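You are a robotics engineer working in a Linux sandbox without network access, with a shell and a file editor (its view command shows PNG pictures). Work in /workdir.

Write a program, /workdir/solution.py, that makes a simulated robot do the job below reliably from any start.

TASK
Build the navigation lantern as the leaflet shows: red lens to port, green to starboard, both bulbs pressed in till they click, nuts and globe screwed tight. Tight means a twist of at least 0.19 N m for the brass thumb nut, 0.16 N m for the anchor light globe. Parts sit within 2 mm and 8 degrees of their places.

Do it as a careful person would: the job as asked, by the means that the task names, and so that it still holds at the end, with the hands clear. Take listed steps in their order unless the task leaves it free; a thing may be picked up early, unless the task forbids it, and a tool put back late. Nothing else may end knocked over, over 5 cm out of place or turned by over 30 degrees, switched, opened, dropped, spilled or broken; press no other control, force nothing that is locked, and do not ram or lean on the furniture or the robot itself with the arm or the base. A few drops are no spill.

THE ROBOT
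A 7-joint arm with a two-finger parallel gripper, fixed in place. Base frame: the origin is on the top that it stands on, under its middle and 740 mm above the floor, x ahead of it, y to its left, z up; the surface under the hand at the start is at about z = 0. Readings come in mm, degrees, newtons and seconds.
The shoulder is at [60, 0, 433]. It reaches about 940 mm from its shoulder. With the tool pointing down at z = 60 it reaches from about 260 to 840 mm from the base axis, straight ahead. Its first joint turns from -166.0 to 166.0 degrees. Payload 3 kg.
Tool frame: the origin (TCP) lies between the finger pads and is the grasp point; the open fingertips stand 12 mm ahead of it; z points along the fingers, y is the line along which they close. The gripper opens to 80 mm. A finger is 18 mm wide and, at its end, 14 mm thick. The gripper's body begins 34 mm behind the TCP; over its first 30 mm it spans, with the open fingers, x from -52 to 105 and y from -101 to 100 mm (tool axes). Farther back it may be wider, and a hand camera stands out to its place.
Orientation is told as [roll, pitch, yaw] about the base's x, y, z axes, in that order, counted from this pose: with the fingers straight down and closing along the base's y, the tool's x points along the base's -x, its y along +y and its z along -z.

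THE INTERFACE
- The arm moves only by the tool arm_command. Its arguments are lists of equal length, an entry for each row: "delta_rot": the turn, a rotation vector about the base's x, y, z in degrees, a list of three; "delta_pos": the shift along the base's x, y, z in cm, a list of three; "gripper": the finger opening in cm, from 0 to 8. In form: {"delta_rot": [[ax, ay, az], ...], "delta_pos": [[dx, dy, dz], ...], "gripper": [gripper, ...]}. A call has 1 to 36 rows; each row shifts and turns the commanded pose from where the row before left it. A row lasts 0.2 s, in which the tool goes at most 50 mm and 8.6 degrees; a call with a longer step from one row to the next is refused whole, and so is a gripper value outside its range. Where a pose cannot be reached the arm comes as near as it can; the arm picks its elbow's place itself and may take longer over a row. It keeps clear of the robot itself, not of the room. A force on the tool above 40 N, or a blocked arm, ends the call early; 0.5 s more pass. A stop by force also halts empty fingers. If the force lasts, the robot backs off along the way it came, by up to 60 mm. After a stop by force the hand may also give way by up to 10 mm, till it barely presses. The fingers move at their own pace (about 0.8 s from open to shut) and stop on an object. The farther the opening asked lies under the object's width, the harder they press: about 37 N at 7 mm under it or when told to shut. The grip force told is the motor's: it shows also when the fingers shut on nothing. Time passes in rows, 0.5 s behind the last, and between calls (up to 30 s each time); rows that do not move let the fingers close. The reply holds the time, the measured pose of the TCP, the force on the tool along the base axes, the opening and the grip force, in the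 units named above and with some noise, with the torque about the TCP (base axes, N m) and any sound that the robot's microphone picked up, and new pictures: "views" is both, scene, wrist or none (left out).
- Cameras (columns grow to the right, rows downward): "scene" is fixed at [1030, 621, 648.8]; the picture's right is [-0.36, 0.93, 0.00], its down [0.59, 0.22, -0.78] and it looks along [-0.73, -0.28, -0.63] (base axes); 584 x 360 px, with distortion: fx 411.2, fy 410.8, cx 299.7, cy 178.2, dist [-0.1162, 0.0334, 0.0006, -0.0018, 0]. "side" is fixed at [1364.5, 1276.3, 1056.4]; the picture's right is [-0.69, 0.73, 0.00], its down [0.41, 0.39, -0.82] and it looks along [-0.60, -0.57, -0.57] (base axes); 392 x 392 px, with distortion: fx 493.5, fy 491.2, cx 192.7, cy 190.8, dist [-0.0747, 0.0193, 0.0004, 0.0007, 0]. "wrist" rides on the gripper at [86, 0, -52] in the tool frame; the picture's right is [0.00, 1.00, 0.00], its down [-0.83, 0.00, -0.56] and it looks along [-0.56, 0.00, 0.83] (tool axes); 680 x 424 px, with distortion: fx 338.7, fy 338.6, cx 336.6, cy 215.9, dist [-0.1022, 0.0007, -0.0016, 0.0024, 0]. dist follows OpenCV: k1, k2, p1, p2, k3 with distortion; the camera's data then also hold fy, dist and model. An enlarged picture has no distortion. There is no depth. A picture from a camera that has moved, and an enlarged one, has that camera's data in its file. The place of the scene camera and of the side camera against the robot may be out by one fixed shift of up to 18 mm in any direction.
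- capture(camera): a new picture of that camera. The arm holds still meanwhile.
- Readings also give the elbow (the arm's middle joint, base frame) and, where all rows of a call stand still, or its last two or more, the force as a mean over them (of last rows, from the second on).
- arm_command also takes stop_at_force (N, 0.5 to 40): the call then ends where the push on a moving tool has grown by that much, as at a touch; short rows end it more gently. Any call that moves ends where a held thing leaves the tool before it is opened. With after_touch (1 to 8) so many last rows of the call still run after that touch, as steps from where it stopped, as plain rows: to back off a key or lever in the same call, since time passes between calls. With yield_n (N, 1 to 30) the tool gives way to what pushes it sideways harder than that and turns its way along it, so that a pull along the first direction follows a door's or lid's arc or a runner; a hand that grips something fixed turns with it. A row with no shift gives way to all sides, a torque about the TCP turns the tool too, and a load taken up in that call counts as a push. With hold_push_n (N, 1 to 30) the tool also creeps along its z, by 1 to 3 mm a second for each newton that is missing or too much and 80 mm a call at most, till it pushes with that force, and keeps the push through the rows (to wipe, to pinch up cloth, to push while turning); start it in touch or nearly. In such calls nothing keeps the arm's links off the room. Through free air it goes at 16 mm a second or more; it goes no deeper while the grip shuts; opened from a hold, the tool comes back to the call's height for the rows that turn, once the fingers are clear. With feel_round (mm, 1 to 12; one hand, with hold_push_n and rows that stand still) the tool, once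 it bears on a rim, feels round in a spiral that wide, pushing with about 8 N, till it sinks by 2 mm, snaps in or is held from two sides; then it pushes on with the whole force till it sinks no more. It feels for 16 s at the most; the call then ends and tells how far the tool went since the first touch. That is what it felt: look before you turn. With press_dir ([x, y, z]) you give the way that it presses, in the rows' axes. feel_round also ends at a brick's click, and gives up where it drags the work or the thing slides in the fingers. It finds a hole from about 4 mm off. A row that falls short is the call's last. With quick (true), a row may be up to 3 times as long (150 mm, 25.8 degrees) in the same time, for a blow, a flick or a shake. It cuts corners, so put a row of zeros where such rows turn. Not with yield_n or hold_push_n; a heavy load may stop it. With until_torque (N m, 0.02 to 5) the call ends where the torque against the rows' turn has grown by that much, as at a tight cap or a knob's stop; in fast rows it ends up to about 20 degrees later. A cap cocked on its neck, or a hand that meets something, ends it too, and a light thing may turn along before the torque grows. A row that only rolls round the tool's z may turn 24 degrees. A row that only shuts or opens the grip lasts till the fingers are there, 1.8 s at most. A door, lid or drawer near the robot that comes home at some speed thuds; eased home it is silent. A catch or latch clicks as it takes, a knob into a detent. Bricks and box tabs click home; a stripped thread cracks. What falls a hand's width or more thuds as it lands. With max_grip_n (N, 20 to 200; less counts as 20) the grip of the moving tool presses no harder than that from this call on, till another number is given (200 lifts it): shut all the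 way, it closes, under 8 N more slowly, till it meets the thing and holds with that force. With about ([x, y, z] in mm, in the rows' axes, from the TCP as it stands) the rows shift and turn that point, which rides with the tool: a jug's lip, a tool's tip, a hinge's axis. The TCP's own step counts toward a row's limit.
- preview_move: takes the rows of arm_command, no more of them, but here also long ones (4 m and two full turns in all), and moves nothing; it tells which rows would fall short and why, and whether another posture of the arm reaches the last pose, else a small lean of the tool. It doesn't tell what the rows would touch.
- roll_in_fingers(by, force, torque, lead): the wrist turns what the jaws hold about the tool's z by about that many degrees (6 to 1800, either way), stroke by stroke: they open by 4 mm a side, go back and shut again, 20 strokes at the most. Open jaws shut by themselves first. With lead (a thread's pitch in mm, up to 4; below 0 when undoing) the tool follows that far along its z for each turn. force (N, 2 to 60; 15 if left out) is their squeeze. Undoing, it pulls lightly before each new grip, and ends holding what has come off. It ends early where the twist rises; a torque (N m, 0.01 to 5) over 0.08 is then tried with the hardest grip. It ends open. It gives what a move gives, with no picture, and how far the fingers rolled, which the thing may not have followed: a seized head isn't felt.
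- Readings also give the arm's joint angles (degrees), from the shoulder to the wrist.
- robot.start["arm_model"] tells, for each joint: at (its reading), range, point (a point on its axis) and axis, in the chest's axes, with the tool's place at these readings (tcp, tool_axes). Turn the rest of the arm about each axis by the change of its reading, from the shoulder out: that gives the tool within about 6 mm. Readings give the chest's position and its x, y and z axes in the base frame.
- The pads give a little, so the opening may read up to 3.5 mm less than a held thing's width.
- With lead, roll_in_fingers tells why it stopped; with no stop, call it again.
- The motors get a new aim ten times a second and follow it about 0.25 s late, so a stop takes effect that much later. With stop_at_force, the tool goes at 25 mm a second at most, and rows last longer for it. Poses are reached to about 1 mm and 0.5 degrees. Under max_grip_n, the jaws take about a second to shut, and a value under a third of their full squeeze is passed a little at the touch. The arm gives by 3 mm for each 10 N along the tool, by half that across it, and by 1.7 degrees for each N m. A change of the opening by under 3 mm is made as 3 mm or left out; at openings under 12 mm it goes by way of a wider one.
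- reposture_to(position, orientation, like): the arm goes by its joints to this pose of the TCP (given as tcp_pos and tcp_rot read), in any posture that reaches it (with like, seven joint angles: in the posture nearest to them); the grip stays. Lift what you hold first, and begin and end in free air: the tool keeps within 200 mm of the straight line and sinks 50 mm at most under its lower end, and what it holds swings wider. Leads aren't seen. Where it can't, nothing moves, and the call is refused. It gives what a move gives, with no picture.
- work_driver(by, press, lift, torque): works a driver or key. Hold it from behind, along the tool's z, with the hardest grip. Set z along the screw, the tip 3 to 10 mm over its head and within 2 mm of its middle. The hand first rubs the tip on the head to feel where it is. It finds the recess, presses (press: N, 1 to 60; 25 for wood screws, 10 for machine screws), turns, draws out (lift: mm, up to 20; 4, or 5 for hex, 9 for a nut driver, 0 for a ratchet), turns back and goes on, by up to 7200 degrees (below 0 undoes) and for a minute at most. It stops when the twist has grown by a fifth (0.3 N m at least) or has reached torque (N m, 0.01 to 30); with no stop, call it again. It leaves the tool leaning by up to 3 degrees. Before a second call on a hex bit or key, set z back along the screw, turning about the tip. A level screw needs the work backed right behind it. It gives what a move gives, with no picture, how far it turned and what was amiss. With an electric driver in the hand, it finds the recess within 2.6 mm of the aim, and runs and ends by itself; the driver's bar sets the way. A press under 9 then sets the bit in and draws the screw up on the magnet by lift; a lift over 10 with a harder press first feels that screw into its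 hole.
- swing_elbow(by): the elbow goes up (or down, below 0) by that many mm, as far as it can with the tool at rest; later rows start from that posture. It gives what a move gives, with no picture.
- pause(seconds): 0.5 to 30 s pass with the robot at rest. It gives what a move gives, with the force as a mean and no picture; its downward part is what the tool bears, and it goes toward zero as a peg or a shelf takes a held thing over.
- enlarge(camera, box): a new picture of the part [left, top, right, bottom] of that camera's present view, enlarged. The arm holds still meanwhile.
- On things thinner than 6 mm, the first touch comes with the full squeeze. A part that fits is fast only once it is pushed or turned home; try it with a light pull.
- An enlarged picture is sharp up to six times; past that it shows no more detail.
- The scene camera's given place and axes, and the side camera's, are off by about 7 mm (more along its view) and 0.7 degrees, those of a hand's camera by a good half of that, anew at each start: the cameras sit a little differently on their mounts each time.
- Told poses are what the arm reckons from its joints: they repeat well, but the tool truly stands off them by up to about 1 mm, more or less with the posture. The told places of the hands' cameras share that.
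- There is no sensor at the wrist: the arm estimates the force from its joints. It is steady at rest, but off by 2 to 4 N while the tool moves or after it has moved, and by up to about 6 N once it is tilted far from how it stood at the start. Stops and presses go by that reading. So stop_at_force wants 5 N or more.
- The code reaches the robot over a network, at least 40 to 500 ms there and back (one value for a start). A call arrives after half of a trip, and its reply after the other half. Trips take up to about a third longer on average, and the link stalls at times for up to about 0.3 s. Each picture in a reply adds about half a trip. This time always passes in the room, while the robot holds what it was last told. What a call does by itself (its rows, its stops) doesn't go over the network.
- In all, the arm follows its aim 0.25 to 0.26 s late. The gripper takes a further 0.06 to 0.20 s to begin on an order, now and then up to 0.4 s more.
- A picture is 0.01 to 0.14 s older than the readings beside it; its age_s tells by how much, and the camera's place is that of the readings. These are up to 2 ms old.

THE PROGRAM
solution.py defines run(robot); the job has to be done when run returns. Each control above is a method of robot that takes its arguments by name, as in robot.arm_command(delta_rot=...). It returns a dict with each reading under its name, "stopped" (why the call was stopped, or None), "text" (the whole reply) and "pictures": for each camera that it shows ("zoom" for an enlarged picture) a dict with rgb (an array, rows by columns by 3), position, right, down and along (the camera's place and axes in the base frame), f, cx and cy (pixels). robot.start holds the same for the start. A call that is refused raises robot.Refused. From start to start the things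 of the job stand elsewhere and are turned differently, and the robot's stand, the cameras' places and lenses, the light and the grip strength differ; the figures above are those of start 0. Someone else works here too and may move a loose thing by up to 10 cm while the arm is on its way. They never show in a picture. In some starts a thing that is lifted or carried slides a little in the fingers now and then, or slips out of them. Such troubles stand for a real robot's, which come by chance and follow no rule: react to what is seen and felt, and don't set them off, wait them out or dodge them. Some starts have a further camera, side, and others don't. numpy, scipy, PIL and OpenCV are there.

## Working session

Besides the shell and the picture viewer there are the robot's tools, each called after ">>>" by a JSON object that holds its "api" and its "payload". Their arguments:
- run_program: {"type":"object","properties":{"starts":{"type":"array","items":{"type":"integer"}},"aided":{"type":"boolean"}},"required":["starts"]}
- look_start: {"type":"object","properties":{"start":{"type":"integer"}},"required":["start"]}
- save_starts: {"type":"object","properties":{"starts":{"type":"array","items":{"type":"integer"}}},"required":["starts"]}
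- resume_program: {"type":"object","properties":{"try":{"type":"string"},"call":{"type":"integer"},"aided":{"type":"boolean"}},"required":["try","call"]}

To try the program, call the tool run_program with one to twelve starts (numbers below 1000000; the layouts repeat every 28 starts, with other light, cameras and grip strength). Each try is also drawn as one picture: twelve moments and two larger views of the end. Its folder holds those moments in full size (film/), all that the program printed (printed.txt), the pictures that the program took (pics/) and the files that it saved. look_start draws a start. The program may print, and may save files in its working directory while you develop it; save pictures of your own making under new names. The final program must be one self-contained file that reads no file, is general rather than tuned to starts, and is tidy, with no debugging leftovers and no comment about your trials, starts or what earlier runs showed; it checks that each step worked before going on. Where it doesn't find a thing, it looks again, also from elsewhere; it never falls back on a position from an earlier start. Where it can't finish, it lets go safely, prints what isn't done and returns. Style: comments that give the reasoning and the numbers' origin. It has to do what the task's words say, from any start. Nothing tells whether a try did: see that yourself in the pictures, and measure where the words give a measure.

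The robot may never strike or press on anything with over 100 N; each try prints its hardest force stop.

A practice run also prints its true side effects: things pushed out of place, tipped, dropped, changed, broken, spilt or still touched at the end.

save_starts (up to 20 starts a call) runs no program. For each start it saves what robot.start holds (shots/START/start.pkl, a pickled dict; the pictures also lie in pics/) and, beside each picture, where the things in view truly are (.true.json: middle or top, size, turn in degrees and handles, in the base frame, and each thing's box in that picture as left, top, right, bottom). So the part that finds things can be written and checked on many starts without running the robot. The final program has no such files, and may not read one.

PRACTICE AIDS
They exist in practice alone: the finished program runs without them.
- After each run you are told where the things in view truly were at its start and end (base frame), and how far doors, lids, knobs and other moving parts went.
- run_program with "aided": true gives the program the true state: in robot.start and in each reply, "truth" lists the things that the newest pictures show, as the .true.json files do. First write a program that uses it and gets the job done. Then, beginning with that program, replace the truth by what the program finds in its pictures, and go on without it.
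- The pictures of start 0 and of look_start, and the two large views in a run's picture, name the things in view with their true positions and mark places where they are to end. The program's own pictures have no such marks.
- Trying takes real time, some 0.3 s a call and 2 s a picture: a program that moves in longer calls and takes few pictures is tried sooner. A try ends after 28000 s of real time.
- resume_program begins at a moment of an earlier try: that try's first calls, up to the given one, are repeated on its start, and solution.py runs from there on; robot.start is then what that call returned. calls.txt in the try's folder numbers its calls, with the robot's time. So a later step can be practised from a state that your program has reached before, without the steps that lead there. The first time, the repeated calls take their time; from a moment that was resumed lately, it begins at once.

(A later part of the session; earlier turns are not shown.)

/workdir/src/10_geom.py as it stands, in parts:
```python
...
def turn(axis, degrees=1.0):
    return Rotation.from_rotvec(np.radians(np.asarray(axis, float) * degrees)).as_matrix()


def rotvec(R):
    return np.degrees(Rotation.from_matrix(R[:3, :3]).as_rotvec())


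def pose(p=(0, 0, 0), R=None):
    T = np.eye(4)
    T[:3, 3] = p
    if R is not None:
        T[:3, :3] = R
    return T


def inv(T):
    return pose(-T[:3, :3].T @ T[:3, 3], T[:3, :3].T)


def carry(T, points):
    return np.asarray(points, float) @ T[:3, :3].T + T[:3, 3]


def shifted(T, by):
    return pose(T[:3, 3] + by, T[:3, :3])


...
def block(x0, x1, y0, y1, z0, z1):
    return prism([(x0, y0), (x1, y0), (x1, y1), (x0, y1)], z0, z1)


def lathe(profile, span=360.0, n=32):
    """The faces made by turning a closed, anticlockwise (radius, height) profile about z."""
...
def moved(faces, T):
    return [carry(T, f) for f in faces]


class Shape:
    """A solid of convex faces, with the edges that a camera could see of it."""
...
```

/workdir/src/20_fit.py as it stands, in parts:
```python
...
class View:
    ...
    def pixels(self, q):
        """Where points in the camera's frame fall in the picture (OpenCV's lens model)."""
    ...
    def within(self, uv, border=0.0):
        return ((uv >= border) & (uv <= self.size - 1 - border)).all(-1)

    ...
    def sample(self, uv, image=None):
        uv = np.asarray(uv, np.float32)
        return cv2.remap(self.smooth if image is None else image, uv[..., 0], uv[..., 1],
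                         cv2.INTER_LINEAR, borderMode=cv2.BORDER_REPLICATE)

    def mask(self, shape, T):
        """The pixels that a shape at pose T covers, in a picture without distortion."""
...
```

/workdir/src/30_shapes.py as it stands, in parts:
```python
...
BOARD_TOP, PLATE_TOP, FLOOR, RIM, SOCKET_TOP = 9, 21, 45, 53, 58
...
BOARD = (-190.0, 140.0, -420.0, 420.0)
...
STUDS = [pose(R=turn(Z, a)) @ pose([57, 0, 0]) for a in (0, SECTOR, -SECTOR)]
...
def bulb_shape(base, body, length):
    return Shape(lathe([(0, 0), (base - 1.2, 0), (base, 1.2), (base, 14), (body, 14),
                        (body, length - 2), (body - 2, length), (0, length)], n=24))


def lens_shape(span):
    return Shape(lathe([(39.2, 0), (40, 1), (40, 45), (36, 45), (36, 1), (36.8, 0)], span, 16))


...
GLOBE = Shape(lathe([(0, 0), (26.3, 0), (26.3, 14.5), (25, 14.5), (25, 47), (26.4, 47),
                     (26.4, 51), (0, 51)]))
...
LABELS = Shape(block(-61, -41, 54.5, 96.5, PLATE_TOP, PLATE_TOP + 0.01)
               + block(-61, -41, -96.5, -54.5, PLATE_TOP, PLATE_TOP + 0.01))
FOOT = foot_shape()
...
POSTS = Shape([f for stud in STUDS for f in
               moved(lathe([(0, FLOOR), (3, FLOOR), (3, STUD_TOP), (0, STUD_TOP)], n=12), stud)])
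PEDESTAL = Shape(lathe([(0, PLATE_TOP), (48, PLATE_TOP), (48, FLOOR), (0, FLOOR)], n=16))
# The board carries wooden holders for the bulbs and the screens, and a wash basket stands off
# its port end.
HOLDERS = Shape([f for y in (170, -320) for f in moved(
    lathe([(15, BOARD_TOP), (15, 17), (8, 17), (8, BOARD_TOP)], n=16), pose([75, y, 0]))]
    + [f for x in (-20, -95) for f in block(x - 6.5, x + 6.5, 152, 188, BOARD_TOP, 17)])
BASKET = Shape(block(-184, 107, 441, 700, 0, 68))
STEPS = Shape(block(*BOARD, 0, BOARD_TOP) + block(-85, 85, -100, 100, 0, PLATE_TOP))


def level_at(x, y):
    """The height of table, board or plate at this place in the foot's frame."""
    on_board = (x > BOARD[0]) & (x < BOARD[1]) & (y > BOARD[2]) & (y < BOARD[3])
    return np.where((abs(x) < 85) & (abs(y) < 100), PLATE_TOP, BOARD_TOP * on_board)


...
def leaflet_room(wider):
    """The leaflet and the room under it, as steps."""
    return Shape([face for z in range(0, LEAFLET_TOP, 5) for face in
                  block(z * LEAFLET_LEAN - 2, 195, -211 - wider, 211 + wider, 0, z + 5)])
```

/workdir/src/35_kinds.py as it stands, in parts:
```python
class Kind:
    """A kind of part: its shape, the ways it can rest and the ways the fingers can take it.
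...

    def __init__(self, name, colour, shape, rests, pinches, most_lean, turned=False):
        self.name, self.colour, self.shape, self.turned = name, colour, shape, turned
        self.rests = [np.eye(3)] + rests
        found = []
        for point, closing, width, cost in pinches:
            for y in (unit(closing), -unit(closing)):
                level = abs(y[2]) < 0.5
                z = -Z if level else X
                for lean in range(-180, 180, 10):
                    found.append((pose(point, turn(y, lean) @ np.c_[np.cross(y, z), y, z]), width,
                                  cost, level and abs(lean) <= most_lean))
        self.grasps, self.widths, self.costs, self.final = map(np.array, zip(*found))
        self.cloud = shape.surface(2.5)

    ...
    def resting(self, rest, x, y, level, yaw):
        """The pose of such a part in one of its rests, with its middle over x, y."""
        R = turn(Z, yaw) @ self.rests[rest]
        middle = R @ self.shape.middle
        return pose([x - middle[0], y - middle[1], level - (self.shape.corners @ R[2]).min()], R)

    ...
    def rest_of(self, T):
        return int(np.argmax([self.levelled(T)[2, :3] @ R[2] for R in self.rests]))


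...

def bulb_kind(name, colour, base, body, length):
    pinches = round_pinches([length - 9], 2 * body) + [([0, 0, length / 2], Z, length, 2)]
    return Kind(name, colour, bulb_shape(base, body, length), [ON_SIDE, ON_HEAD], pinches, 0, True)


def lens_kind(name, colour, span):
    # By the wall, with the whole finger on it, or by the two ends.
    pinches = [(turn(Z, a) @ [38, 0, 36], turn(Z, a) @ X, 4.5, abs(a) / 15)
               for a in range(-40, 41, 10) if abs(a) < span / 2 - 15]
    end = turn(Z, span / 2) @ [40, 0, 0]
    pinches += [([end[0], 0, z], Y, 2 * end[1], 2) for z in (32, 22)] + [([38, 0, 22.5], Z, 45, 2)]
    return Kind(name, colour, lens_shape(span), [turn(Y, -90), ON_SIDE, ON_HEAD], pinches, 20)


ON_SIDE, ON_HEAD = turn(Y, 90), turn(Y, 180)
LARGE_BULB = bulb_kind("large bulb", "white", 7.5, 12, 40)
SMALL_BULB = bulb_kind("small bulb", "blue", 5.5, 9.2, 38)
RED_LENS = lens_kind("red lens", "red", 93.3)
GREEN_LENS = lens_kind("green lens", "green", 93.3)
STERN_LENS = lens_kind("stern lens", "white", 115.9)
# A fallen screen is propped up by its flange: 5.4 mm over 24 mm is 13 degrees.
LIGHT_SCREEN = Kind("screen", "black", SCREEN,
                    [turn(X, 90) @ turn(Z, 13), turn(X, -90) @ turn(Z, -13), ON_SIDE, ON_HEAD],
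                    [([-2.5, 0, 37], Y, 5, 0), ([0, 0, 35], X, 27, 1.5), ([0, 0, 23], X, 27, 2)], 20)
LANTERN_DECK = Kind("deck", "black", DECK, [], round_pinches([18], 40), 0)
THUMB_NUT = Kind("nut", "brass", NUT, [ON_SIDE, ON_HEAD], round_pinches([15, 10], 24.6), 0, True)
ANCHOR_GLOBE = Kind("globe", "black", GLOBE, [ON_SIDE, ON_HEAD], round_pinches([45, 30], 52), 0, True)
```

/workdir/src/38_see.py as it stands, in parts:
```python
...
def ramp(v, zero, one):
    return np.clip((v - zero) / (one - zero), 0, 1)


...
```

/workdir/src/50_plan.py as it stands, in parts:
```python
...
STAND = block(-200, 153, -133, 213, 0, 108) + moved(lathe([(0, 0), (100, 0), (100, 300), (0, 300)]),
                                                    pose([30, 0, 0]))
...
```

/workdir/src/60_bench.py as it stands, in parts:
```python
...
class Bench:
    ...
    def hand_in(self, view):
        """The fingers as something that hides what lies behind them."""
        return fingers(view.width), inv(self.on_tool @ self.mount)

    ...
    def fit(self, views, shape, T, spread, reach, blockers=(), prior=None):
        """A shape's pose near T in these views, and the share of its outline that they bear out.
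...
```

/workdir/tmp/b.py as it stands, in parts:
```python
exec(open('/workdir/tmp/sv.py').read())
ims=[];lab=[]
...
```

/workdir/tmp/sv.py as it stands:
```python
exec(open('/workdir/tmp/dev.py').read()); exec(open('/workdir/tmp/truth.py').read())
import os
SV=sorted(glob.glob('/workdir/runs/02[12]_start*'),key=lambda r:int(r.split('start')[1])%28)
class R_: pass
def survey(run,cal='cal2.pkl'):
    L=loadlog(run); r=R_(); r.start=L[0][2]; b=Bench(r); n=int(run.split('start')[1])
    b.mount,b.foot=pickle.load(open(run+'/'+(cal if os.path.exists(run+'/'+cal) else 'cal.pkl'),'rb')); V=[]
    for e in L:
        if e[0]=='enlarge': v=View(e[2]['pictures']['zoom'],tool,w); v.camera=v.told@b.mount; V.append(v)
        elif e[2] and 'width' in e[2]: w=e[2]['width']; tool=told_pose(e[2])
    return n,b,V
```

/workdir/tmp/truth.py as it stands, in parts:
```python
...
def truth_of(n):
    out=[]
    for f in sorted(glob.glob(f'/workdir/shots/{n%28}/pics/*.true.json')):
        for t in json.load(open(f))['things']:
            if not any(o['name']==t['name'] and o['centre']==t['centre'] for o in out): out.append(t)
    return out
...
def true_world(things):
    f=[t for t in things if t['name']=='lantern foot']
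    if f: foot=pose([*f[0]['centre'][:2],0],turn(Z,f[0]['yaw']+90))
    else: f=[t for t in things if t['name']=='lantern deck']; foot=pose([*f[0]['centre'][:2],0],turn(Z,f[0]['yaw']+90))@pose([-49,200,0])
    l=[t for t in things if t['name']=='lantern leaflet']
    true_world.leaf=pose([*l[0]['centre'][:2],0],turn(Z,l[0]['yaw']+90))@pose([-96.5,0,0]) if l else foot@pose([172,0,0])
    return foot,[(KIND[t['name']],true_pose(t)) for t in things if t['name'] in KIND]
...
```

View /workdir/tmp/m.png

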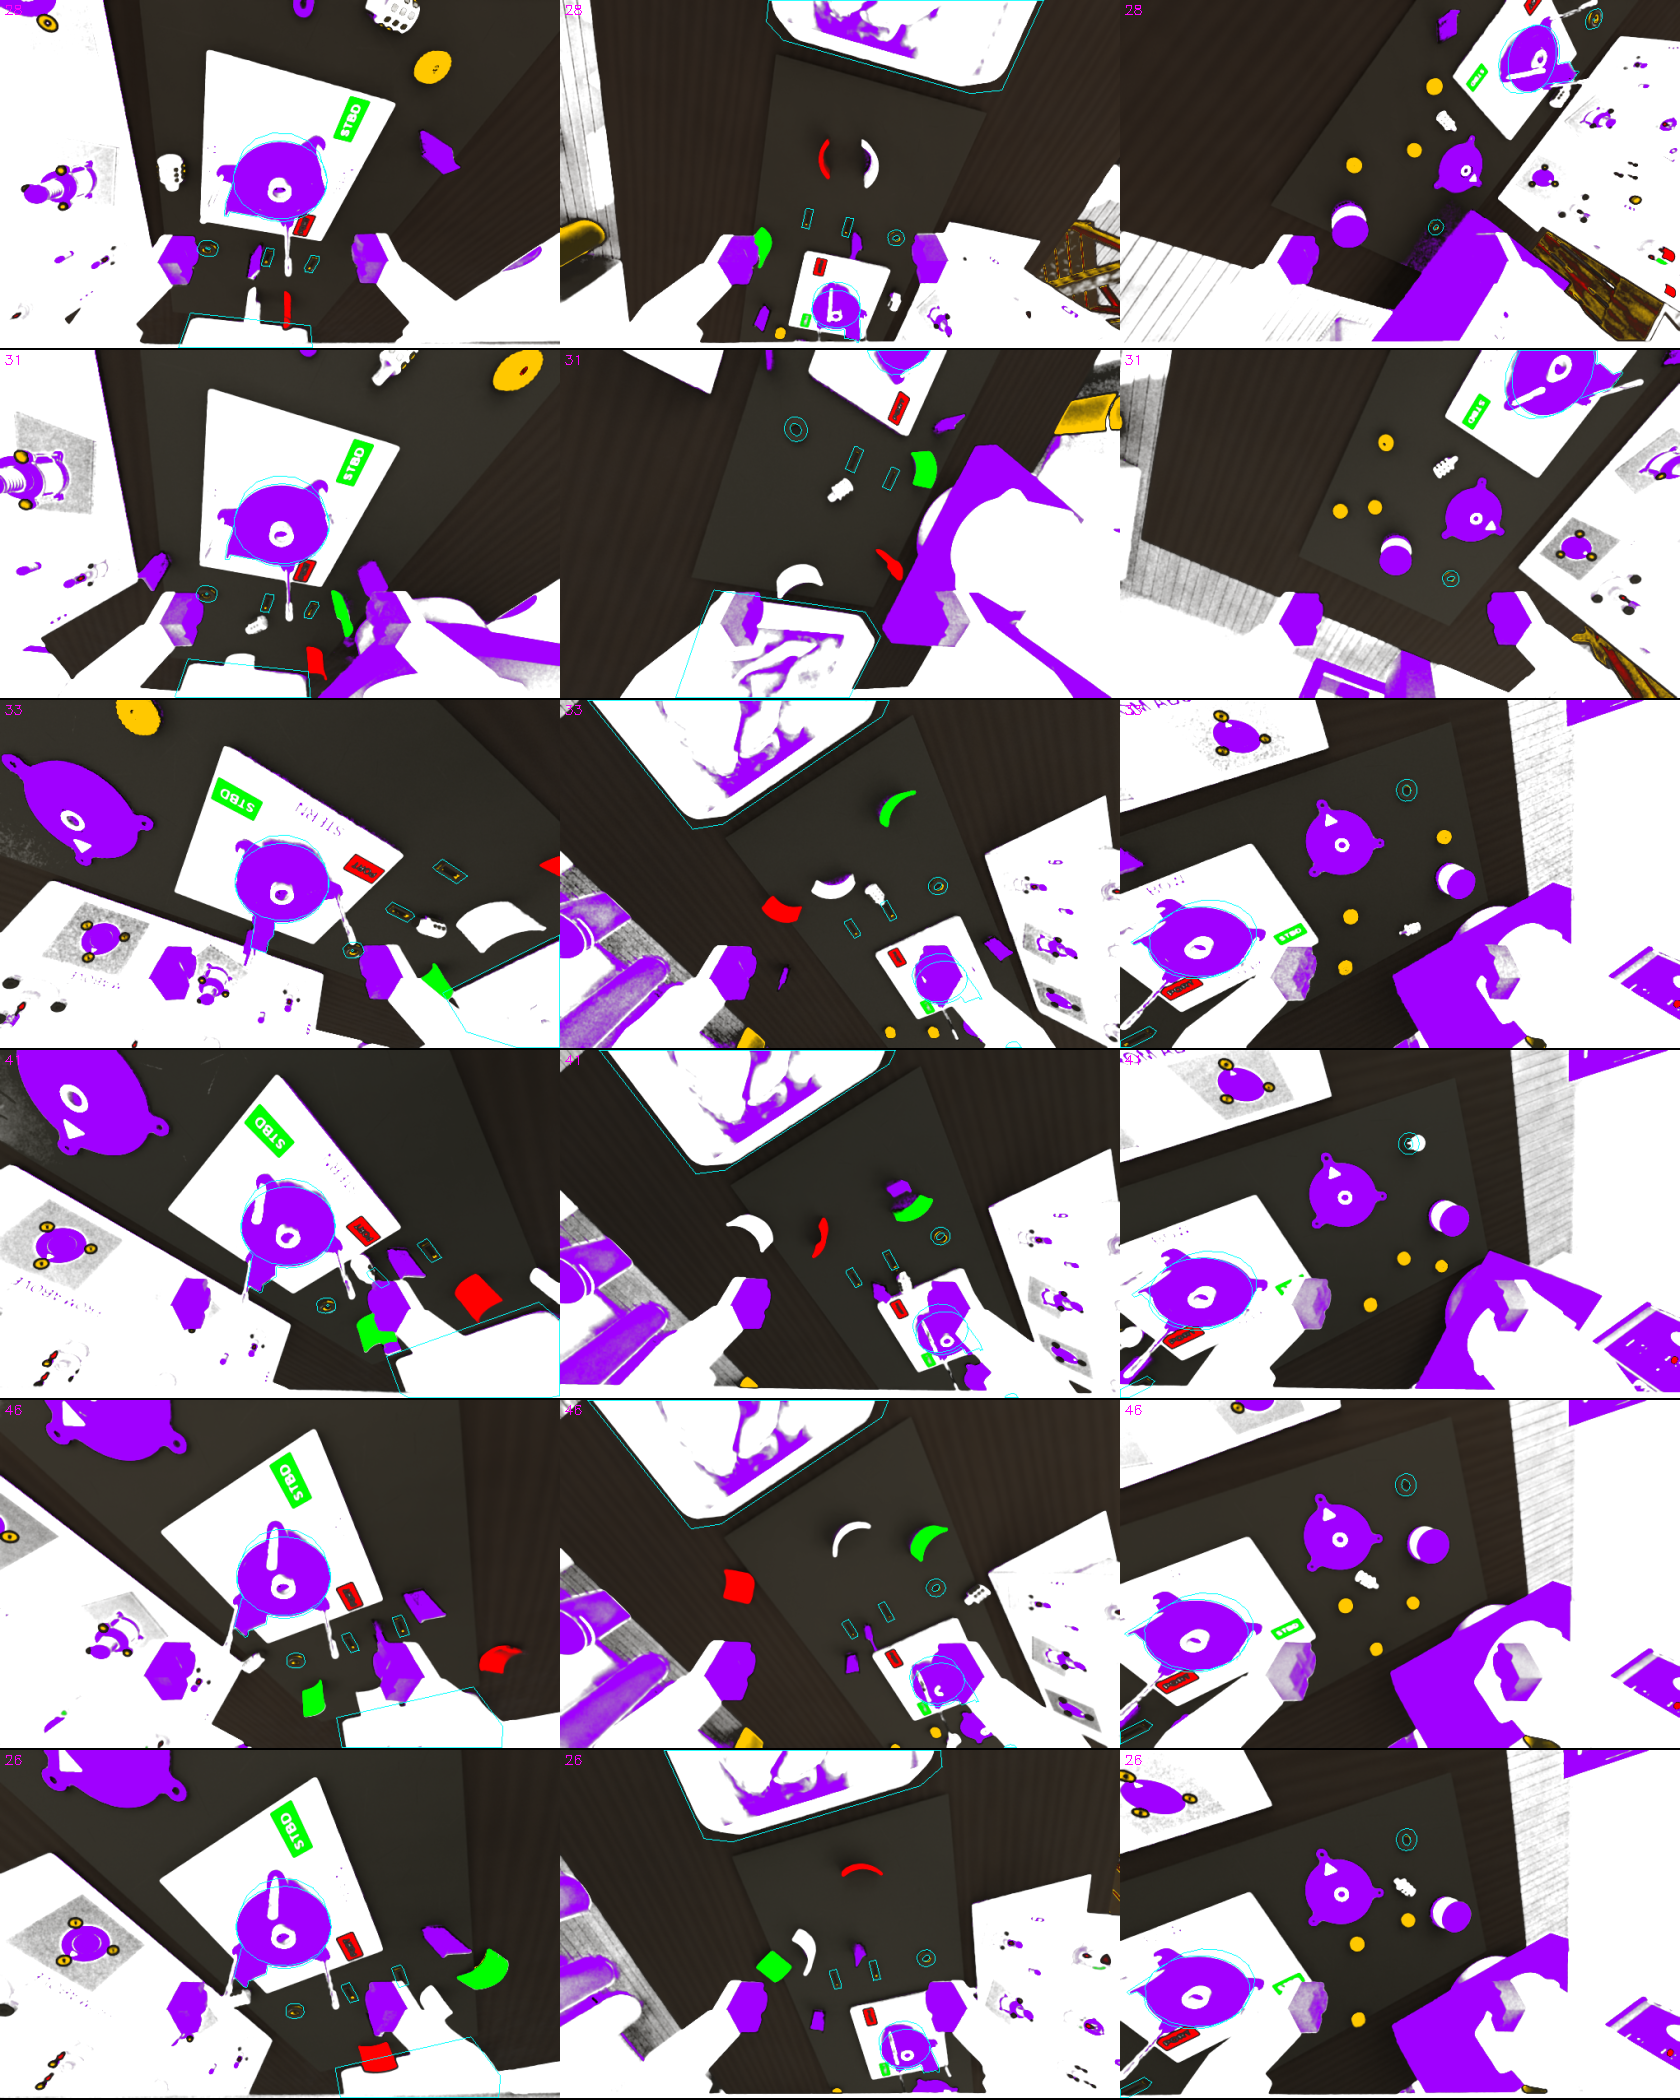

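```bash
cd /workdir && python - <<'E'
p='src/35_kinds.py'; s=open(p).read()
s=s.replace("def __init__(self, name, colour, shape, rests, pinches, most_lean, turned=False):\n        self.name, self.colour, self.shape, self.turned = name, colour, shape, turned",
"def __init__(self, name, count, colours, shape, rests, pinches, most_lean, turned=False):\n        self.name, self.count, self.colours = name, count, colours.split()\n        self.shape, self.turned = shape, turned")
s=s.replace('def bulb_kind(name, colour, base, body, length):','def bulb_kind(name, base, body, length):')
s=s.replace('return Kind(name, colour, bulb_shape(base, body, length), [ON_SIDE, ON_HEAD], pinches, 0, True)','return Kind(name, 1, "pale", bulb_shape(base, body, length), [ON_SIDE, ON_HEAD], pinches, 0, True)')
s=s.replace('return Kind(name, colour, lens_shape(span), [turn(Y, -90), ON_SIDE, ON_HEAD], pinches, 20)','return Kind(name, 1, colour, lens_shape(span), [turn(Y, -90), ON_SIDE], pinches, 20)')
s=s.replace('"large bulb", "white", ','"large bulb", ').replace('"small bulb", "blue", ','"small bulb", ').replace('"stern lens", "white"','"stern lens", "pale"')
s=s.replace('Kind("screen", "black"','Kind("screen", 2, "black"').replace('turn(Z, -13), ON_SIDE, ON_HEAD]','turn(Z, -13), ON_SIDE]')
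s=s.replace('Kind("deck", "black"','Kind("deck", 1, "black pale"').replace('Kind("nut", "brass"','Kind("nut", 3, "brass"').replace('Kind("globe", "black", GLOBE, [ON_SIDE, ON_HEAD]','Kind("globe", 1, "black pale", GLOBE, [ON_SIDE]')
s+='''KINDS = [LARGE_BULB, LIGHT_SCREEN, RED_LENS, GREEN_LENS, STERN_LENS, LANTERN_DECK, THUMB_NUT,
         SMALL_BULB, ANCHOR_GLOBE]
'''
open(p,'w').write(s)
p='src/30_shapes.py'; s=open(p).read()
s=s.replace('''PEDESTAL = Shape(lathe([(0, PLATE_TOP), (48, PLATE_TOP), (48, FLOOR), (0, FLOOR)], n=16))
''','''PEDESTAL = Shape(lathe([(0, PLATE_TOP), (42, PLATE_TOP), (48, 41), (0, 41)], n=16)
                 + [f for stud in STUDS for f in moved(block(-12, 8, -8, 8, 39, FLOOR), stud)])
''')
s=s.replace('''STEPS = Shape(block(*BOARD, 0, BOARD_TOP) + block(-85, 85, -100, 100, 0, PLATE_TOP))
''','''BOARD_BLOCK = Shape(block(*BOARD, 0, BOARD_TOP))
PLATE_BLOCK = Shape(block(-85, 85, -100, 100, BOARD_TOP, PLATE_TOP))
''')
open(p,'w').write(s)
p='src/38_see.py'; s=open(p).read()
s+='''

def grown(mask, by):
    return cv2.dilate(np.uint8(mask), cv2.getStructuringElement(cv2.MORPH_ELLIPSE, (2 * by + 1,) * 2))


class Scan:
    """A view laid flat over the table, a pixel to the millimetre, and sorted by colour.

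    hiding are the shapes, with their poses, behind which nothing can be told. khaki is the board's
    colour, for a view that shows too little of it.
    """

    CORNER, SIZE, LEVEL = np.array([-400, -560]), (1160, 660), 25.0

    def __init__(self, view, foot, hiding, khaki=None):
        self.foot, self.eye = foot, carry(inv(foot), view.camera[:3, 3])
        y, x = np.indices(self.SIZE, np.float32) + self.CORNER[::-1, None, None]
        q = carry(inv(view.camera) @ foot, np.dstack([x, y, np.full(self.SIZE, self.LEVEL)]))
        uv = view.pixels(q)

        def behind(*things):
            return view.sample(uv, grown(np.max([view.mask(*t) for t in things], 0), 3)) > 0

        # Farther off, or at a flatter angle, a lens's wall is under two pixels thick.
        far = np.linalg.norm(q, axis=2) > min(520, 2.2 * (self.eye[2] - self.LEVEL))
        self.open = view.within(uv, 4) & (q[..., 2] > 20) & ~far & ~behind(*hiding)
        colour = np.log(view.sample(uv) + 4)
        board = self.open & (level_at(x, y) == BOARD_TOP)
        self.khaki = np.median(colour[board], 0) if board.sum() > 8000 or khaki is None else khaki
        r, light, b = (colour - self.khaki).transpose(2, 0, 1)
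        warm, cool = r - light, b - light
        # Against the board, shadows keep their hue, wood is 0.15 warmer, and grey is 0.3 bluer.
        red, green = ramp(warm, 0.35, 0.55), ramp(warm, -0.18, -0.32) * ramp(cool, 0.1, 0)
        grey = (1 - red) * (1 - green)
        black = ramp(light, -0.7, -1.0) * ramp(b - r, -0.02, 0.08) * grey
        pale = np.maximum(ramp(b - r, 0.08, 0.18), ramp(light, 0.15, 0.3)) * (grey - black)
        brass = ramp(cool, -0.18, -0.3) * ramp(abs(warm - 0.1), 0.25, 0.18) * ramp(light, 0, -0.2)
        self.colours = dict(red=red, green=green, black=black, pale=pale, brass=brass)
        labels, plate = behind((LABELS, foot)), behind((PLATE_BLOCK, foot))
        self.blind = dict(red=labels, green=labels, pale=plate, brass=behind((HOLDERS, foot)))

    def flat(self, points):
        """Where points in the foot's frame fall in the scan."""
        ray = points - self.eye
        stretch = (self.LEVEL - self.eye[2]) / np.minimum(ray[..., 2:], -20)
        return self.eye[:2] + ray[..., :2] * stretch - self.CORNER

    def stencil(self, shape, T, border=7):
        """The silhouette of a shape at T in the foot's frame, and its corner in the scan."""
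        uv = self.flat(carry(T, shape.triangles))
        corner = np.floor(uv.min((0, 1))).astype(int) - border
        out = np.zeros((np.ceil(uv.max((0, 1))).astype(int) + border + 1 - corner)[::-1], np.uint8)
        a, b = uv[:, 1] - uv[:, 0], uv[:, 2] - uv[:, 0]
        for triangle in np.int32((uv[a[:, 0] * b[:, 1] > a[:, 1] * b[:, 0]] - corner) * 8):
            cv2.fillConvexPoly(out, triangle, 1, shift=3)
        return out, corner

    def window(self, corner, shape):
        """The index of a rectangle of the scan; beyond the scan its border repeats."""
        return np.ix_(*((corner[1 - i] + np.arange(shape[i])).clip(0, self.SIZE[i] - 1)
                        for i in (0, 1)))

    def evidence(self, kind):
        """Where this kind's colours could be seen, and where they are."""
        told = np.float32(self.open & ~self.blind.get(kind.colours[0], np.False_))
        return told, np.float32(sum(self.colours[c] for c in kind.colours)) * told

    def match(self, kind, T, evidence, slide=0):
        """Slides a part's silhouette to where it covers most of its colour and little else."""
        inside, corner = self.stencil(kind.shape, T)
        band = grown(inside, 6) - grown(inside, 2)
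        told, own = (m[self.window(corner - slide, np.add(inside.shape, 2 * slide))]
                     for m in evidence)
        seen, hit, spill = (cv2.matchTemplate(m, np.float32(k), cv2.TM_CCORR)
                            for m, k in ((told, inside), (own, inside), (own, band)))
        gain = 2 * hit - seen - spill
        at = np.unravel_index(gain.argmax(), gain.shape)
        shrink = (self.eye[2] - carry(T, kind.shape.middle)[2]) / (self.eye[2] - self.LEVEL)
        return Match(gain[at], hit[at] / (seen[at] + spill[at] + 1), seen[at] / inside.sum(), kind,
                     shifted(T, np.array([at[1] - slide, at[0] - slide, 0]) * shrink))

    def explain(self, kind, T):
        inside, corner = self.stencil(kind.shape, T)
        self.open[self.window(corner, inside.shape)] &= grown(inside, 3) == 0

    def patches(self):
        """The coloured patches that nothing explains yet and that could be parts, largest first."""
        some = sum(m * ~self.blind.get(c, np.False_) for c, m in self.colours.items()) * self.open
        _, labels, stats, _ = cv2.connectedComponentsWithStats(
            np.uint8(cv2.GaussianBlur(some, (0, 0), 1.2) > 0.55))
        area = stats[1:, cv2.CC_STAT_AREA]
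        return (labels == k + 1 for k in np.argsort(-area) if 90 < area[k] < 16000)

    def guesses(self, patch):
        """The parts, in each way that they can rest, that would best explain a patch."""
        rows, columns = np.nonzero(patch)
        ray = np.r_[columns.mean() + self.CORNER[0], rows.mean() + self.CORNER[1], self.LEVEL] - self.eye
        slide = int(max(np.ptp(rows), np.ptp(columns)) / 3) + 12
        found = []
        for kind in KINDS:
            if self.colours[kind.colours[0]][patch].sum() < max(50, 0.15 * len(rows)):
                continue
            evidence = self.evidence(kind)
            for rest in range(len(kind.rests)):
                height = carry(kind.resting(rest, 0, 0, BOARD_TOP, 0), kind.shape.middle)[2]
                x, y, _ = self.eye + ray * (height - self.eye[2]) / ray[2]
                round_ = kind.turned and abs(kind.rests[rest][2, 2]) > 0.5
                ring = [self.match(kind, kind.resting(rest, x, y, level_at(x, y), yaw), evidence, slide)
                        for yaw in range(0, 360, 360 if round_ else 12)]
                found += [m for i, m in enumerate(ring)
                          if m.gain >= max(ring[i - 1].gain, ring[(i + 1) % len(ring)].gain)]
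        return sorted((m for m in found if m.purity > 0.45 and m.seen > 0.35), key=lambda m: -m.gain)


# gain is the area explained less the area contradicted, purity the same as a share, and seen the
# share of the silhouette that is in sight.
Match = namedtuple("Match", "gain purity seen kind T")
'''
open(p,'w').write(s)
E
cat > tmp/det1.py <<'E'
exec(open('/workdir/tmp/sv.py').read())
def hiding(b,v): return [(b.hand_in(v)[0],v.camera@b.hand_in(v)[1])]+[(s,b.foot) for s in (FOOT,POSTS,PEDESTAL,BASKET)]+[(ST,pose()),(LR,b.foot@inv(F)@true_world.leaf)]
ST=Shape(STAND); LR=leaflet_room(4)
def err(kind,T,parts):
    c=[(np.linalg.norm(carry(T,kind.shape.middle)-carry(U,k.shape.middle)),k,U) for k,U in parts]; d,k,U=min(c,key=lambda c:c[0])
    e='' if k is kind else ' WRONG(%s)'%k.name
    if k is kind and bool(kind.rest_of(T))!=bool(kind.rest_of(U)): e+=' REST'
    if k is kind and not kind.turned and not kind.rest_of(U):
        y=np.linalg.norm(rotvec(inv(T)@U))
        if y>6: e+=' yaw%.0f'%y
    if d>3: e+=' d%.0f'%d
    return e
for run in [SV[int(a)] for a in sys.argv[1:]]:
    n,b,V=survey(run); F,parts=true_world(truth_of(n))
    for iv in (1,2,5,6):
        v=V[iv]; t0=time.time(); sc=Scan(v,b.foot,hiding(b,v)); t1=time.time(); out=[]
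        for _ in range(20):
            patch=next(sc.patches(),None)
            if patch is None: break
            G=sc.guesses(patch); res=[]
            for m in G[:4]:
                if m.gain<.7*G[0].gain: break
                k=m.kind; x,y,z=carry(m.T,k.shape.middle)
                T,sup=b.fit([v],k.shape,b.foot@m.T,[4,4,.3,.05,.05,.01 if k.turned and abs(m.T[2,2])>.5 else 8],5,[(FOOT,b.foot)])
                m2=sc.match(k,inv(b.foot)@T,sc.evidence(k)); res.append((m2.gain/G[0].gain+sup,sup,m2))
            if res:
                res.sort(key=lambda r:-r[0]); s,sup,m=res[0]; e=err(m.kind,b.foot@m.T,parts)
                if e or sup<.7 or m.purity<.75: out.append('%s r%d s%.2f p%.2f v%.2f%s;'%(m.kind.name,m.kind.rest_of(m.T),sup,m.purity,m.seen,e))
                else: out.append('.')
                sc.explain(m.kind,m.T)
            else: sc.open&=~patch; out.append('x%d'%patch.sum())
        print(n,iv,'%.1f+%.1fs'%(t1-t0,time.time()-t1),' '.join(out),flush=True)
E
python tmp/det1.py 0 1 2 3 4 5 6 > tmp/o1.txt & python tmp/det1.py 7 8 9 10 11 12 13 > tmp/o2.txt; wait; cat tmp/o1.txt tmp/o2.txt
```

```text
28 1 0.2+10.5s . . . . screen r0 s0.99 p0.73 v1.00; . . nut r2 s0.98 p0.86 v1.00 REST d5; nut r1 s0.90 p0.89 v1.00 REST d5; x293 x194 x122
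28 2 0.1+3.8s screen r3 s0.79 p0.74 v1.00 REST yaw91 d24; . . nut r2 s0.93 p0.91 v1.00 REST d4; .
28 5 0.1+3.9s . . globe r0 s0.19 p0.61 v1.00 WRONG(screen) d31; small bulb r1 s0.91 p0.82 v0.82 WRONG(large bulb) d15; red lens r0 s0.98 p0.68 v1.00; x96
28 6 0.1+10.1s . stern lens r2 s0.74 p0.82 v0.93 WRONG(globe) d207; stern lens r2 s0.69 p0.83 v0.94 WRONG(globe) d181; . stern lens r2 s0.57 p0.83 v0.96 WRONG(globe) d236; stern lens r2 s0.62 p0.85 v0.95 WRONG(globe) d204; stern lens r2 s0.45 p0.91 v0.43 WRONG(globe) d272; screen r0 s1.00 p0.64 v1.00; . large bulb r1 s0.91 p0.70 v0.52; nut r1 s0.82 p0.83 v1.00 REST d4; nut r1 s0.81 p0.86 v1.00 REST d5; nut r1 s0.67 p0.87 v1.00 REST d4;
30 1 0.1+4.4s . . screen r1 s0.70 p0.61 v1.00 REST yaw161 d28; . . x121
30 2 0.1+5.5s . . screen r0 s0.98 p0.73 v0.54 yaw171 d4; screen r0 s1.00 p0.74 v1.00; small bulb r1 s0.76 p0.85 v0.66 WRONG(large bulb) d12;
30 5 0.2+4.0s . . . screen r0 s0.98 p0.58 v1.00; large bulb r1 s0.93 p0.65 v0.61;
30 6 0.2+16.9s stern lens r0 s0.40 p0.79 v0.92 WRONG(globe) d228; stern lens r0 s0.48 p0.77 v0.95 WRONG(globe) d203; stern lens r0 s0.50 p0.77 v0.92 WRONG(globe) d190; . stern lens r0 s0.52 p0.76 v1.00 WRONG(globe) d183; . large bulb r1 s0.49 p0.80 v0.71 WRONG(small bulb) d216; nut r1 s0.82 p0.85 v1.00 REST d6; nut r1 s0.85 p0.82 v1.00 REST d6; . x396 small bulb r1 s0.84 p0.82 v0.43 WRONG(globe) d188; x260 small bulb r2 s0.54 p0.73 v0.28 WRONG(globe) d186; x165 x117 x95
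31 1 0.1+5.9s screen r0 s0.42 p0.80 v0.94 WRONG(deck) d53; . . . . screen r1 s0.67 p0.67 v0.85 REST yaw160 d38; small bulb r2 s0.94 p0.87 v1.00 d9; nut r2 s0.90 p0.91 v0.80 REST d4; x156 x91
31 2 0.1+3.8s screen r0 s0.97 p0.71 v0.90; large bulb r1 s0.87 p0.79 v1.00 d4; green lens r0 s0.98 p0.95 v0.46 d4; screen r0 s0.99 p0.90 v0.35 d4; nut r2 s0.97 p0.91 v0.95 REST d4; .
31 5 0.1+4.1s . . . screen r0 s0.99 p0.64 v1.00; x165
31 6 0.1+13.4s stern lens r0 s0.55 p0.76 v1.00 WRONG(globe) d227; . stern lens r0 s0.48 p0.64 v0.96 WRONG(nut) d255; stern lens r0 s0.55 p0.76 v0.95 WRONG(globe) d235; . stern lens r2 s0.52 p0.62 v0.52 WRONG(nut) d290; stern lens r0 s0.59 p0.71 v0.45 WRONG(globe) d263; . screen r1 s0.49 p0.79 v0.43 WRONG(globe) d279; nut r1 s0.78 p0.84 v1.00 REST d5; nut r2 s0.89 p0.74 v1.00 REST; nut r1 s0.64 p0.68 v1.00 REST d6; small bulb r1 s0.63 p0.85 v0.44 WRONG(globe) d236; small bulb r2 s0.48 p0.36 v0.47 WRONG(globe) d211; x161 x104 x99
33 1 0.2+6.8s deck r0 s0.92 p0.93 v0.75 yaw112 d15; . . small bulb r2 s0.82 p0.87 v1.00 WRONG(large bulb) d6; nut r1 s0.90 p0.88 v1.00 REST d5; nut r1 s0.94 p0.92 v0.95 REST d5; small bulb r1 s0.95 p0.97 v0.51 WRONG(stern lens) d23; x439 small bulb r1 s0.70 p0.73 v0.61 d3; screen r0 s0.98 p0.71 v0.69;
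33 2 0.1+6.2s . . stern lens r1 s0.58 p0.90 v0.59 WRONG(deck) d163; large bulb r1 s0.94 p0.69 v1.00; nut r2 s1.00 p0.92 v0.82 REST; x219 x142 x126
33 5 0.1+4.0s . . screen r0 s0.81 p0.81 v0.84 yaw32 d7; . . screen r3 s0.96 p0.52 v1.00 REST yaw178 d18;
33 6 0.1+14.4s stern lens r0 s0.36 p0.80 v0.91 WRONG(nut) d225; stern lens r2 s0.66 p0.78 v0.90 WRONG(nut) d201; stern lens r0 s0.48 p0.80 v0.99 WRONG(nut) d203; . stern lens r0 s0.54 p0.79 v0.99 WRONG(globe) d211; . stern lens r2 s0.50 p0.87 v0.44 WRONG(deck) d132; stern lens r0 s0.65 p0.86 v0.62 WRONG(globe) d218; stern lens r2 s0.57 p0.88 v0.37 WRONG(nut) d205; large bulb r1 s0.59 p0.85 v0.88 WRONG(nut) d179; large bulb r1 s0.45 p0.77 v0.37 WRONG(deck) d130; small bulb r1 s0.59 p0.80 v0.81 WRONG(nut) d212; small bulb r1 s0.50 p0.75 v0.47 WRONG(screen) d124; nut r1 s1.00 p0.82 v1.00 REST d4; nut r1 s0.92 p0.82 v1.00 REST d5; nut r1 s0.82 p0.86 v1.00 REST d6; small bulb r1 s0.46 p0.75 v0.41 WRONG(screen) d87; globe r1 s0.48 p0.64 v0.50 WRONG(screen) d27; x192
7 1 0.1+4.4s . . screen r0 s0.98 p0.66 v1.00; screen r0 s0.97 p0.73 v1.00; nut r1 s0.97 p0.83 v1.00 REST d8; nut r1 s0.99 p0.81 v0.45 REST d5;
7 2 0.1+6.6s . screen r0 s0.95 p0.72 v1.00 yaw10 d4; large bulb r1 s0.89 p0.86 v0.63 d3; . nut r2 s0.99 p0.90 v1.00 REST; screen r0 s0.96 p0.57 v0.95;
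7 5 0.1+3.2s green lens r0 s0.47 p0.69 v1.00 yaw6; large bulb r1 s0.98 p0.73 v1.00; . screen r0 s0.71 p0.50 v1.00 yaw162 d4; small bulb r1 s0.97 p0.87 v0.49 WRONG(stern lens) d34; x261
7 6 0.1+10.0s stern lens r0 s0.50 p0.76 v1.00 WRONG(globe) d193; . stern lens r2 s0.60 p0.77 v1.00 WRONG(globe) d195; stern lens r1 s0.66 p0.80 v0.96 WRONG(globe) d218; . stern lens r0 s0.45 p0.79 v0.78 WRONG(globe) d223; stern lens r2 s0.76 p0.85 v0.84 WRONG(globe) d224; . large bulb r1 s0.88 p0.87 v0.47 d8; nut r1 s0.91 p0.78 v1.00 REST d6; large bulb r1 s0.46 p0.66 v0.46 WRONG(globe) d237; nut r1 s0.86 p0.82 v1.00 REST d7; nut r1 s0.85 p0.77 v1.00 REST d6; x165
9 1 0.1+5.4s . . . . . nut r2 s0.96 p0.90 v0.78 REST d4; screen r3 s0.65 p0.85 v0.52 REST yaw153 d15;
9 2 0.1+3.1s . screen r0 s0.96 p0.74 v0.92; small bulb r1 s0.78 p0.86 v0.50 WRONG(large bulb) d11; x251 screen r0 s0.51 p0.64 v0.41 WRONG(deck) d57;
9 5 0.1+2.9s . . . . .
9 6 0.1+7.6s stern lens r2 s0.66 p0.85 v0.88 WRONG(globe) d219; stern lens r2 s0.58 p0.85 v0.98 WRONG(globe) d214; . stern lens r2 s0.52 p0.84 v0.99 WRONG(globe) d222; stern lens r1 s0.75 p0.83 v0.94 WRONG(globe) d248; . stern lens r2 s0.89 p0.90 v0.49 WRONG(nut) d249; . nut r1 s0.95 p0.83 v1.00 REST d5; nut r1 s0.58 p0.84 v1.00 REST d5; nut r1 s0.38 p0.84 v1.00 REST d5;
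41 1 0.1+6.2s . . small bulb r1 s0.59 p0.85 v0.42 WRONG(green lens) d67; small bulb r1 s0.65 p0.84 v0.39 WRONG(red lens) d63; small bulb r1 s0.64 p0.84 v0.38 WRONG(red lens) d67; small bulb r1 s0.68 p0.84 v0.34 WRONG(screen) d88; small bulb r1 s0.54 p0.84 v0.60 WRONG(screen) d180; nut r2 s0.95 p0.88 v1.00 REST d4; x604 nut r2 s0.95 p0.87 v1.00 REST d5; screen r0 s0.99 p0.72 v1.00; nut r2 s0.97 p0.94 v0.45 REST d5; x128
41 2 0.2+5.9s deck r0 s0.81 p0.91 v0.82 d4; screen r0 s0.74 p0.77 v0.69 yaw92 d8; red lens r2 s0.70 p0.78 v0.52 REST yaw144 d18; . large bulb r1 s0.44 p0.90 v0.49 WRONG(deck) d125; green lens r0 s0.27 p0.52 v0.36 yaw103 d7;
41 5 0.2+2.9s . . deck r0 s0.38 p0.64 v0.95 WRONG(large bulb) d51; . . x144
41 6 0.1+13.6s stern lens r0 s0.52 p0.74 v0.97 WRONG(small bulb) d224; stern lens r0 s0.49 p0.72 v0.98 WRONG(globe) d225; stern lens r0 s0.46 p0.71 v1.00 WRONG(globe) d207; . . stern lens r1 s0.71 p0.75 v0.95 WRONG(globe) d246; stern lens r2 s0.51 p0.89 v0.41 WRONG(deck) d137; stern lens r2 s0.66 p0.74 v0.55 WRONG(globe) d243; stern lens r2 s0.61 p0.77 v0.41 WRONG(globe) d218; large bulb r1 s0.62 p0.82 v0.47 WRONG(screen) d51; small bulb r1 s0.64 p0.85 v0.59 WRONG(nut) d217; x634 nut r1 s1.00 p0.81 v1.00 REST d6; nut r1 s1.00 p0.83 v1.00 REST d6; . small bulb r1 s0.74 p0.91 v0.40 WRONG(large bulb) d14; small bulb r1 s0.68 p0.81 v0.42 REST d226; nut r1 s1.00 p0.85 v0.56 REST d7; x118 x94
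42 1 0.2+10.7s . . . . . screen r0 s1.00 p0.59 v1.00; screen r0 s1.00 p0.58 v1.00; nut r1 s0.77 p0.87 v1.00 REST d7; x491 x97
42 2 0.2+3.9s screen r3 s0.66 p0.72 v1.00 REST yaw179 d18; . . nut r2 s0.97 p0.73 v1.00 REST d5; x255 screen r3 s0.66 p0.64 v0.39 REST yaw170 d14; screen r0 s0.58 p0.63 v0.40 WRONG(deck) d59;
42 5 0.1+4.4s . . screen r2 s0.97 p0.72 v1.00 REST yaw94 d25; . small bulb r1 s0.89 p0.89 v0.28 WRONG(large bulb) d17; x96
42 6 0.3+8.1s stern lens r2 s0.67 p0.83 v0.96 WRONG(globe) d185; . stern lens r2 s0.58 p0.85 v0.99 WRONG(globe) d172; stern lens r2 s0.55 p0.84 v1.00 WRONG(globe) d175; . stern lens r2 s0.81 p0.90 v0.61 WRONG(globe) d189; . nut r1 s1.00 p0.81 v1.00 REST d5; nut r1 s0.92 p0.83 v1.00 REST d5; nut r1 s0.84 p0.81 v1.00 REST d6; screen r3 s0.58 p0.78 v0.36 REST yaw164 d16; small bulb r1 s0.94 p0.88 v0.32 WRONG(globe) d202;
43 1 0.1+9.3s . large bulb r1 s0.50 p0.86 v0.55 WRONG(small bulb) d58; large bulb r1 s0.50 p0.85 v0.54 WRONG(small bulb) d15; . . . stern lens r0 s0.48 p0.69 v0.42 WRONG(small bulb) d47; stern lens r1 s0.47 p0.78 v0.39 WRONG(nut) d53; large bulb r1 s0.51 p0.84 v0.52 WRONG(small bulb) d105; large bulb r1 s0.49 p0.81 v0.42 WRONG(red lens) d183; large bulb r1 s0.84 p0.84 v0.83 d3; . nut r2 s0.98 p0.90 v0.85 REST d9; screen r0 s1.00 p0.53 v1.00; large bulb r1 s0.53 p0.91 v0.51 WRONG(screen) d107; small bulb r1 s0.59 p0.89 v0.43 WRONG(red lens) d187; x202
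43 2 0.1+4.2s large bulb r1 s1.00 p0.74 v0.97; . nut r2 s0.98 p0.90 v1.00 REST; screen r3 s0.63 p0.49 v0.51 REST yaw150 d18; screen r0 s0.66 p0.60 v0.47 WRONG(deck) d57; x153
43 5 0.1+4.7s . . . screen r0 s0.99 p0.71 v1.00; small bulb r1 s0.95 p0.84 v0.67 WRONG(large bulb) d14;
43 6 0.2+12.9s stern lens r2 s0.67 p0.85 v0.90 WRONG(nut) d200; . stern lens r2 s0.62 p0.85 v0.98 WRONG(nut) d209; stern lens r2 s0.57 p0.84 v0.99 WRONG(nut) d230; . stern lens r1 s0.75 p0.86 v0.95 WRONG(globe) d261; screen r0 s0.99 p0.71 v1.00; stern lens r1 s0.93 p0.92 v0.36 WRONG(globe) d283; . nut r1 s1.00 p0.84 v1.00 REST d6; nut r1 s1.00 p0.86 v1.00 REST d4; nut r1 s0.83 p0.84 v1.00 REST d5;
16 1 0.1+6.0s . . green lens r0 s1.00 p0.99 v0.51 d3; screen r3 s0.74 p0.80 v0.93 WRONG(deck) d44; . . nut r2 s0.99 p0.85 v1.00 REST d4; nut r2 s0.94 p0.87 v1.00 REST; screen r2 s0.79 p0.81 v0.55 REST yaw168 d36; nut r1 s0.95 p0.87 v1.00 REST d7;
16 2 0.1+4.1s . large bulb r1 s0.93 p0.77 v0.83 d4; red lens r1 s0.75 p0.72 v0.38 d11; . x319
16 5 0.1+2.5s red lens r1 s0.78 p0.84 v1.00 d9; . . large bulb r1 s0.97 p0.74 v1.00;
16 6 0.2+14.5s stern lens r0 s0.48 p0.79 v1.00 WRONG(globe) d174; stern lens r0 s0.47 p0.78 v1.00 WRONG(globe) d176; . stern lens r0 s0.38 p0.79 v1.00 WRONG(globe) d217; . stern lens r2 s0.57 p0.82 v0.52 WRONG(globe) d256; . stern lens r2 s0.52 p0.86 v0.43 WRONG(globe) d177; stern lens r0 s0.58 p0.87 v0.35 WRONG(globe) d191; stern lens r2 s0.61 p0.87 v0.38 WRONG(globe) d170; screen r0 s0.92 p0.62 v1.00; nut r1 s1.00 p0.81 v1.00 REST d6; nut r1 s0.94 p0.80 v1.00 REST d6; nut r1 s0.93 p0.84 v1.00 REST d6; .
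46 1 0.1+7.2s . . stern lens r0 s0.80 p0.92 v0.37 WRONG(globe) d10; . large bulb r1 s0.76 p0.85 v0.81 d4; screen r0 s1.00 p0.71 v1.00; nut r2 s0.96 p0.86 v1.00 REST d7; screen r0 s1.00 p0.65 v1.00; nut r1 s0.85 p0.84 v1.00 REST d4; x250 x160
46 2 0.1+3.7s . screen r0 s0.92 p0.72 v1.00 yaw8; large bulb r1 s0.87 p0.81 v0.64 d14; x159 x117
46 5 0.1+3.5s . . large bulb r1 s0.98 p0.71 v0.98; screen r0 s0.72 p0.60 v1.00 yaw33 d3; . x420
46 6 0.2+11.0s stern lens r2 s0.59 p0.79 v0.99 WRONG(globe) d258; stern lens r1 s0.74 p0.79 v0.91 WRONG(globe) d257; stern lens r1 s0.70 p0.80 v0.98 WRONG(globe) d249; stern lens r0 s0.41 p0.77 v1.00 WRONG(globe) d262; . stern lens r2 s0.70 p0.79 v1.00 WRONG(globe) d236; . stern lens r2 s0.62 p0.86 v0.39 WRONG(globe) d254; large bulb r0 s0.42 p0.88 v0.55 WRONG(globe) d263; . nut r1 s0.86 p0.79 v1.00 REST d4; nut r1 s0.77 p0.82 v1.00 REST d4; nut r1 s1.00 p0.80 v0.70 REST d4; x114
47 1 0.1+10.8s . small bulb r1 s0.62 p0.78 v0.48 WRONG(green lens) d71; globe r1 s0.70 p0.80 v0.37 REST d12; small bulb r1 s0.63 p0.83 v0.44 WRONG(green lens) d37; small bulb r1 s0.64 p0.85 v0.42 WRONG(green lens) d40; . small bulb r1 s0.67 p0.81 v0.44 WRONG(green lens) d77; small bulb r1 s0.62 p0.91 v0.42 WRONG(screen) d30; . nut r2 s0.99 p0.90 v1.00 REST d7; nut r1 s0.98 p0.86 v1.00 REST d5; nut r2 s0.92 p0.89 v1.00 REST d4; small bulb r1 s0.64 p0.80 v0.42 WRONG(green lens) d120; screen r0 s0.71 p0.65 v0.72 d16; x305 x285 x260 x140
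47 2 0.1+4.3s . . . . x147
47 5 0.2+3.5s . screen r1 s0.89 p0.80 v1.00 REST yaw91 d34; . small bulb r1 s0.94 p0.84 v1.00 WRONG(large bulb) d9; . screen r0 s0.99 p0.58 v1.00;
47 6 0.1+13.8s stern lens r0 s0.42 p0.78 v0.91 WRONG(globe) d266; stern lens r0 s0.49 p0.73 v1.00 WRONG(globe) d175; . stern lens r0 s0.62 p0.71 v1.00 WRONG(globe) d192; . stern lens r1 s0.75 p0.75 v0.90 WRONG(globe) d242; small bulb r1 s0.64 p0.84 v0.64 WRONG(nut) d213; large bulb r1 s0.62 p0.74 v0.60 WRONG(globe) d161; large bulb r1 s0.69 p0.78 v0.64 WRONG(globe) d181; large bulb r1 s0.70 p0.86 v0.44 WRONG(green lens) d62; . nut r2 s1.00 p0.87 v1.00 REST d5; stern lens r0 s0.60 p0.70 v0.40 WRONG(globe) d210; nut r2 s1.00 p0.86 v1.00 REST; nut r1 s0.88 p0.87 v1.00 REST d5; small bulb r1 s0.60 p0.74 v0.48 WRONG(globe) d263; x218 x99
49 1 0.2+7.6s . . . . . . nut r1 s0.95 p0.86 v1.00 REST d6; nut r2 s0.91 p0.86 v1.00 REST d4; deck r0 s0.32 p0.53 v0.84 WRONG(screen) d26; x178 x146 x108
49 2 0.1+4.4s deck r0 s0.94 p0.94 v0.87 yaw112 d14; screen r0 s0.97 p0.74 v1.00; red lens r0 s0.67 p0.92 v0.35 yaw177 d16; large bulb r1 s0.58 p0.93 v0.50 WRONG(deck) d123; small bulb r1 s0.98 p0.79 v0.42 WRONG(large bulb) d8; x108
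49 5 0.1+4.7s . . . screen r0 s0.66 p0.63 v1.00 yaw40 d3; large bulb r1 s0.90 p0.66 v1.00;
49 6 0.2+12.5s stern lens r0 s0.53 p0.79 v0.96 WRONG(nut) d228; stern lens r0 s0.57 p0.79 v0.98 WRONG(nut) d203; stern lens r2 s0.74 p0.77 v0.93 WRONG(nut) d192; stern lens r2 s0.72 p0.78 v0.99 WRONG(nut) d166; . stern lens r0 s0.40 p0.80 v0.95 WRONG(nut) d155; . stern lens r0 s0.57 p0.84 v0.71 WRONG(nut) d175; stern lens r1 s0.86 p0.93 v0.41 WRONG(deck) d145; . large bulb r1 s0.59 p0.78 v0.55 WRONG(nut) d140; nut r1 s0.91 p0.82 v1.00 REST d6; nut r1 s0.85 p0.84 v1.00 REST d6; nut r1 s0.82 p0.81 v1.00 REST d6; small bulb r2 s0.57 p0.82 v0.33 WRONG(nut) d149; small bulb r1 s0.48 p0.84 v0.34 WRONG(nut) d253; x236
26 1 0.2+6.4s . large bulb r1 s0.78 p0.91 v0.43 WRONG(globe) d17; screen r0 s0.98 p0.73 v1.00; . screen r0 s1.00 p0.69 v1.00; nut r2 s0.94 p0.88 v1.00 REST d3; screen r2 s0.70 p0.83 v0.39 WRONG(globe) d59;
26 2 0.1+4.7s green lens r1 s0.68 p0.94 v1.00 d10; . . . small bulb r1 s0.78 p0.80 v0.73 WRONG(large bulb) d10;
26 5 0.2+3.1s green lens r1 s0.82 p0.93 v0.87 d5; . screen r2 s0.98 p0.68 v1.00 REST yaw91 d27; . screen r0 s0.92 p0.56 v1.00;
26 6 0.2+7.6s stern lens r0 s0.37 p0.80 v0.94 WRONG(globe) d253; stern lens r0 s0.62 p0.80 v0.99 WRONG(globe) d260; stern lens r1 s0.73 p0.78 v0.90 WRONG(globe) d240; stern lens r2 s0.73 p0.80 v1.00 WRONG(globe) d208; . stern lens r0 s0.45 p0.80 v0.99 WRONG(globe) d211; . stern lens r0 s0.48 p0.85 v0.71 WRONG(globe) d211; large bulb r1 s0.56 p0.84 v0.81 WRONG(globe) d189; small bulb r1 s0.60 p0.79 v0.71 WRONG(globe) d246; . nut r2 s1.00 p0.84 v1.00 REST d4; nut r1 s0.91 p0.79 v1.00 REST d5; nut r1 s0.92 p0.83 v1.00 REST d6; x151 x124
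```

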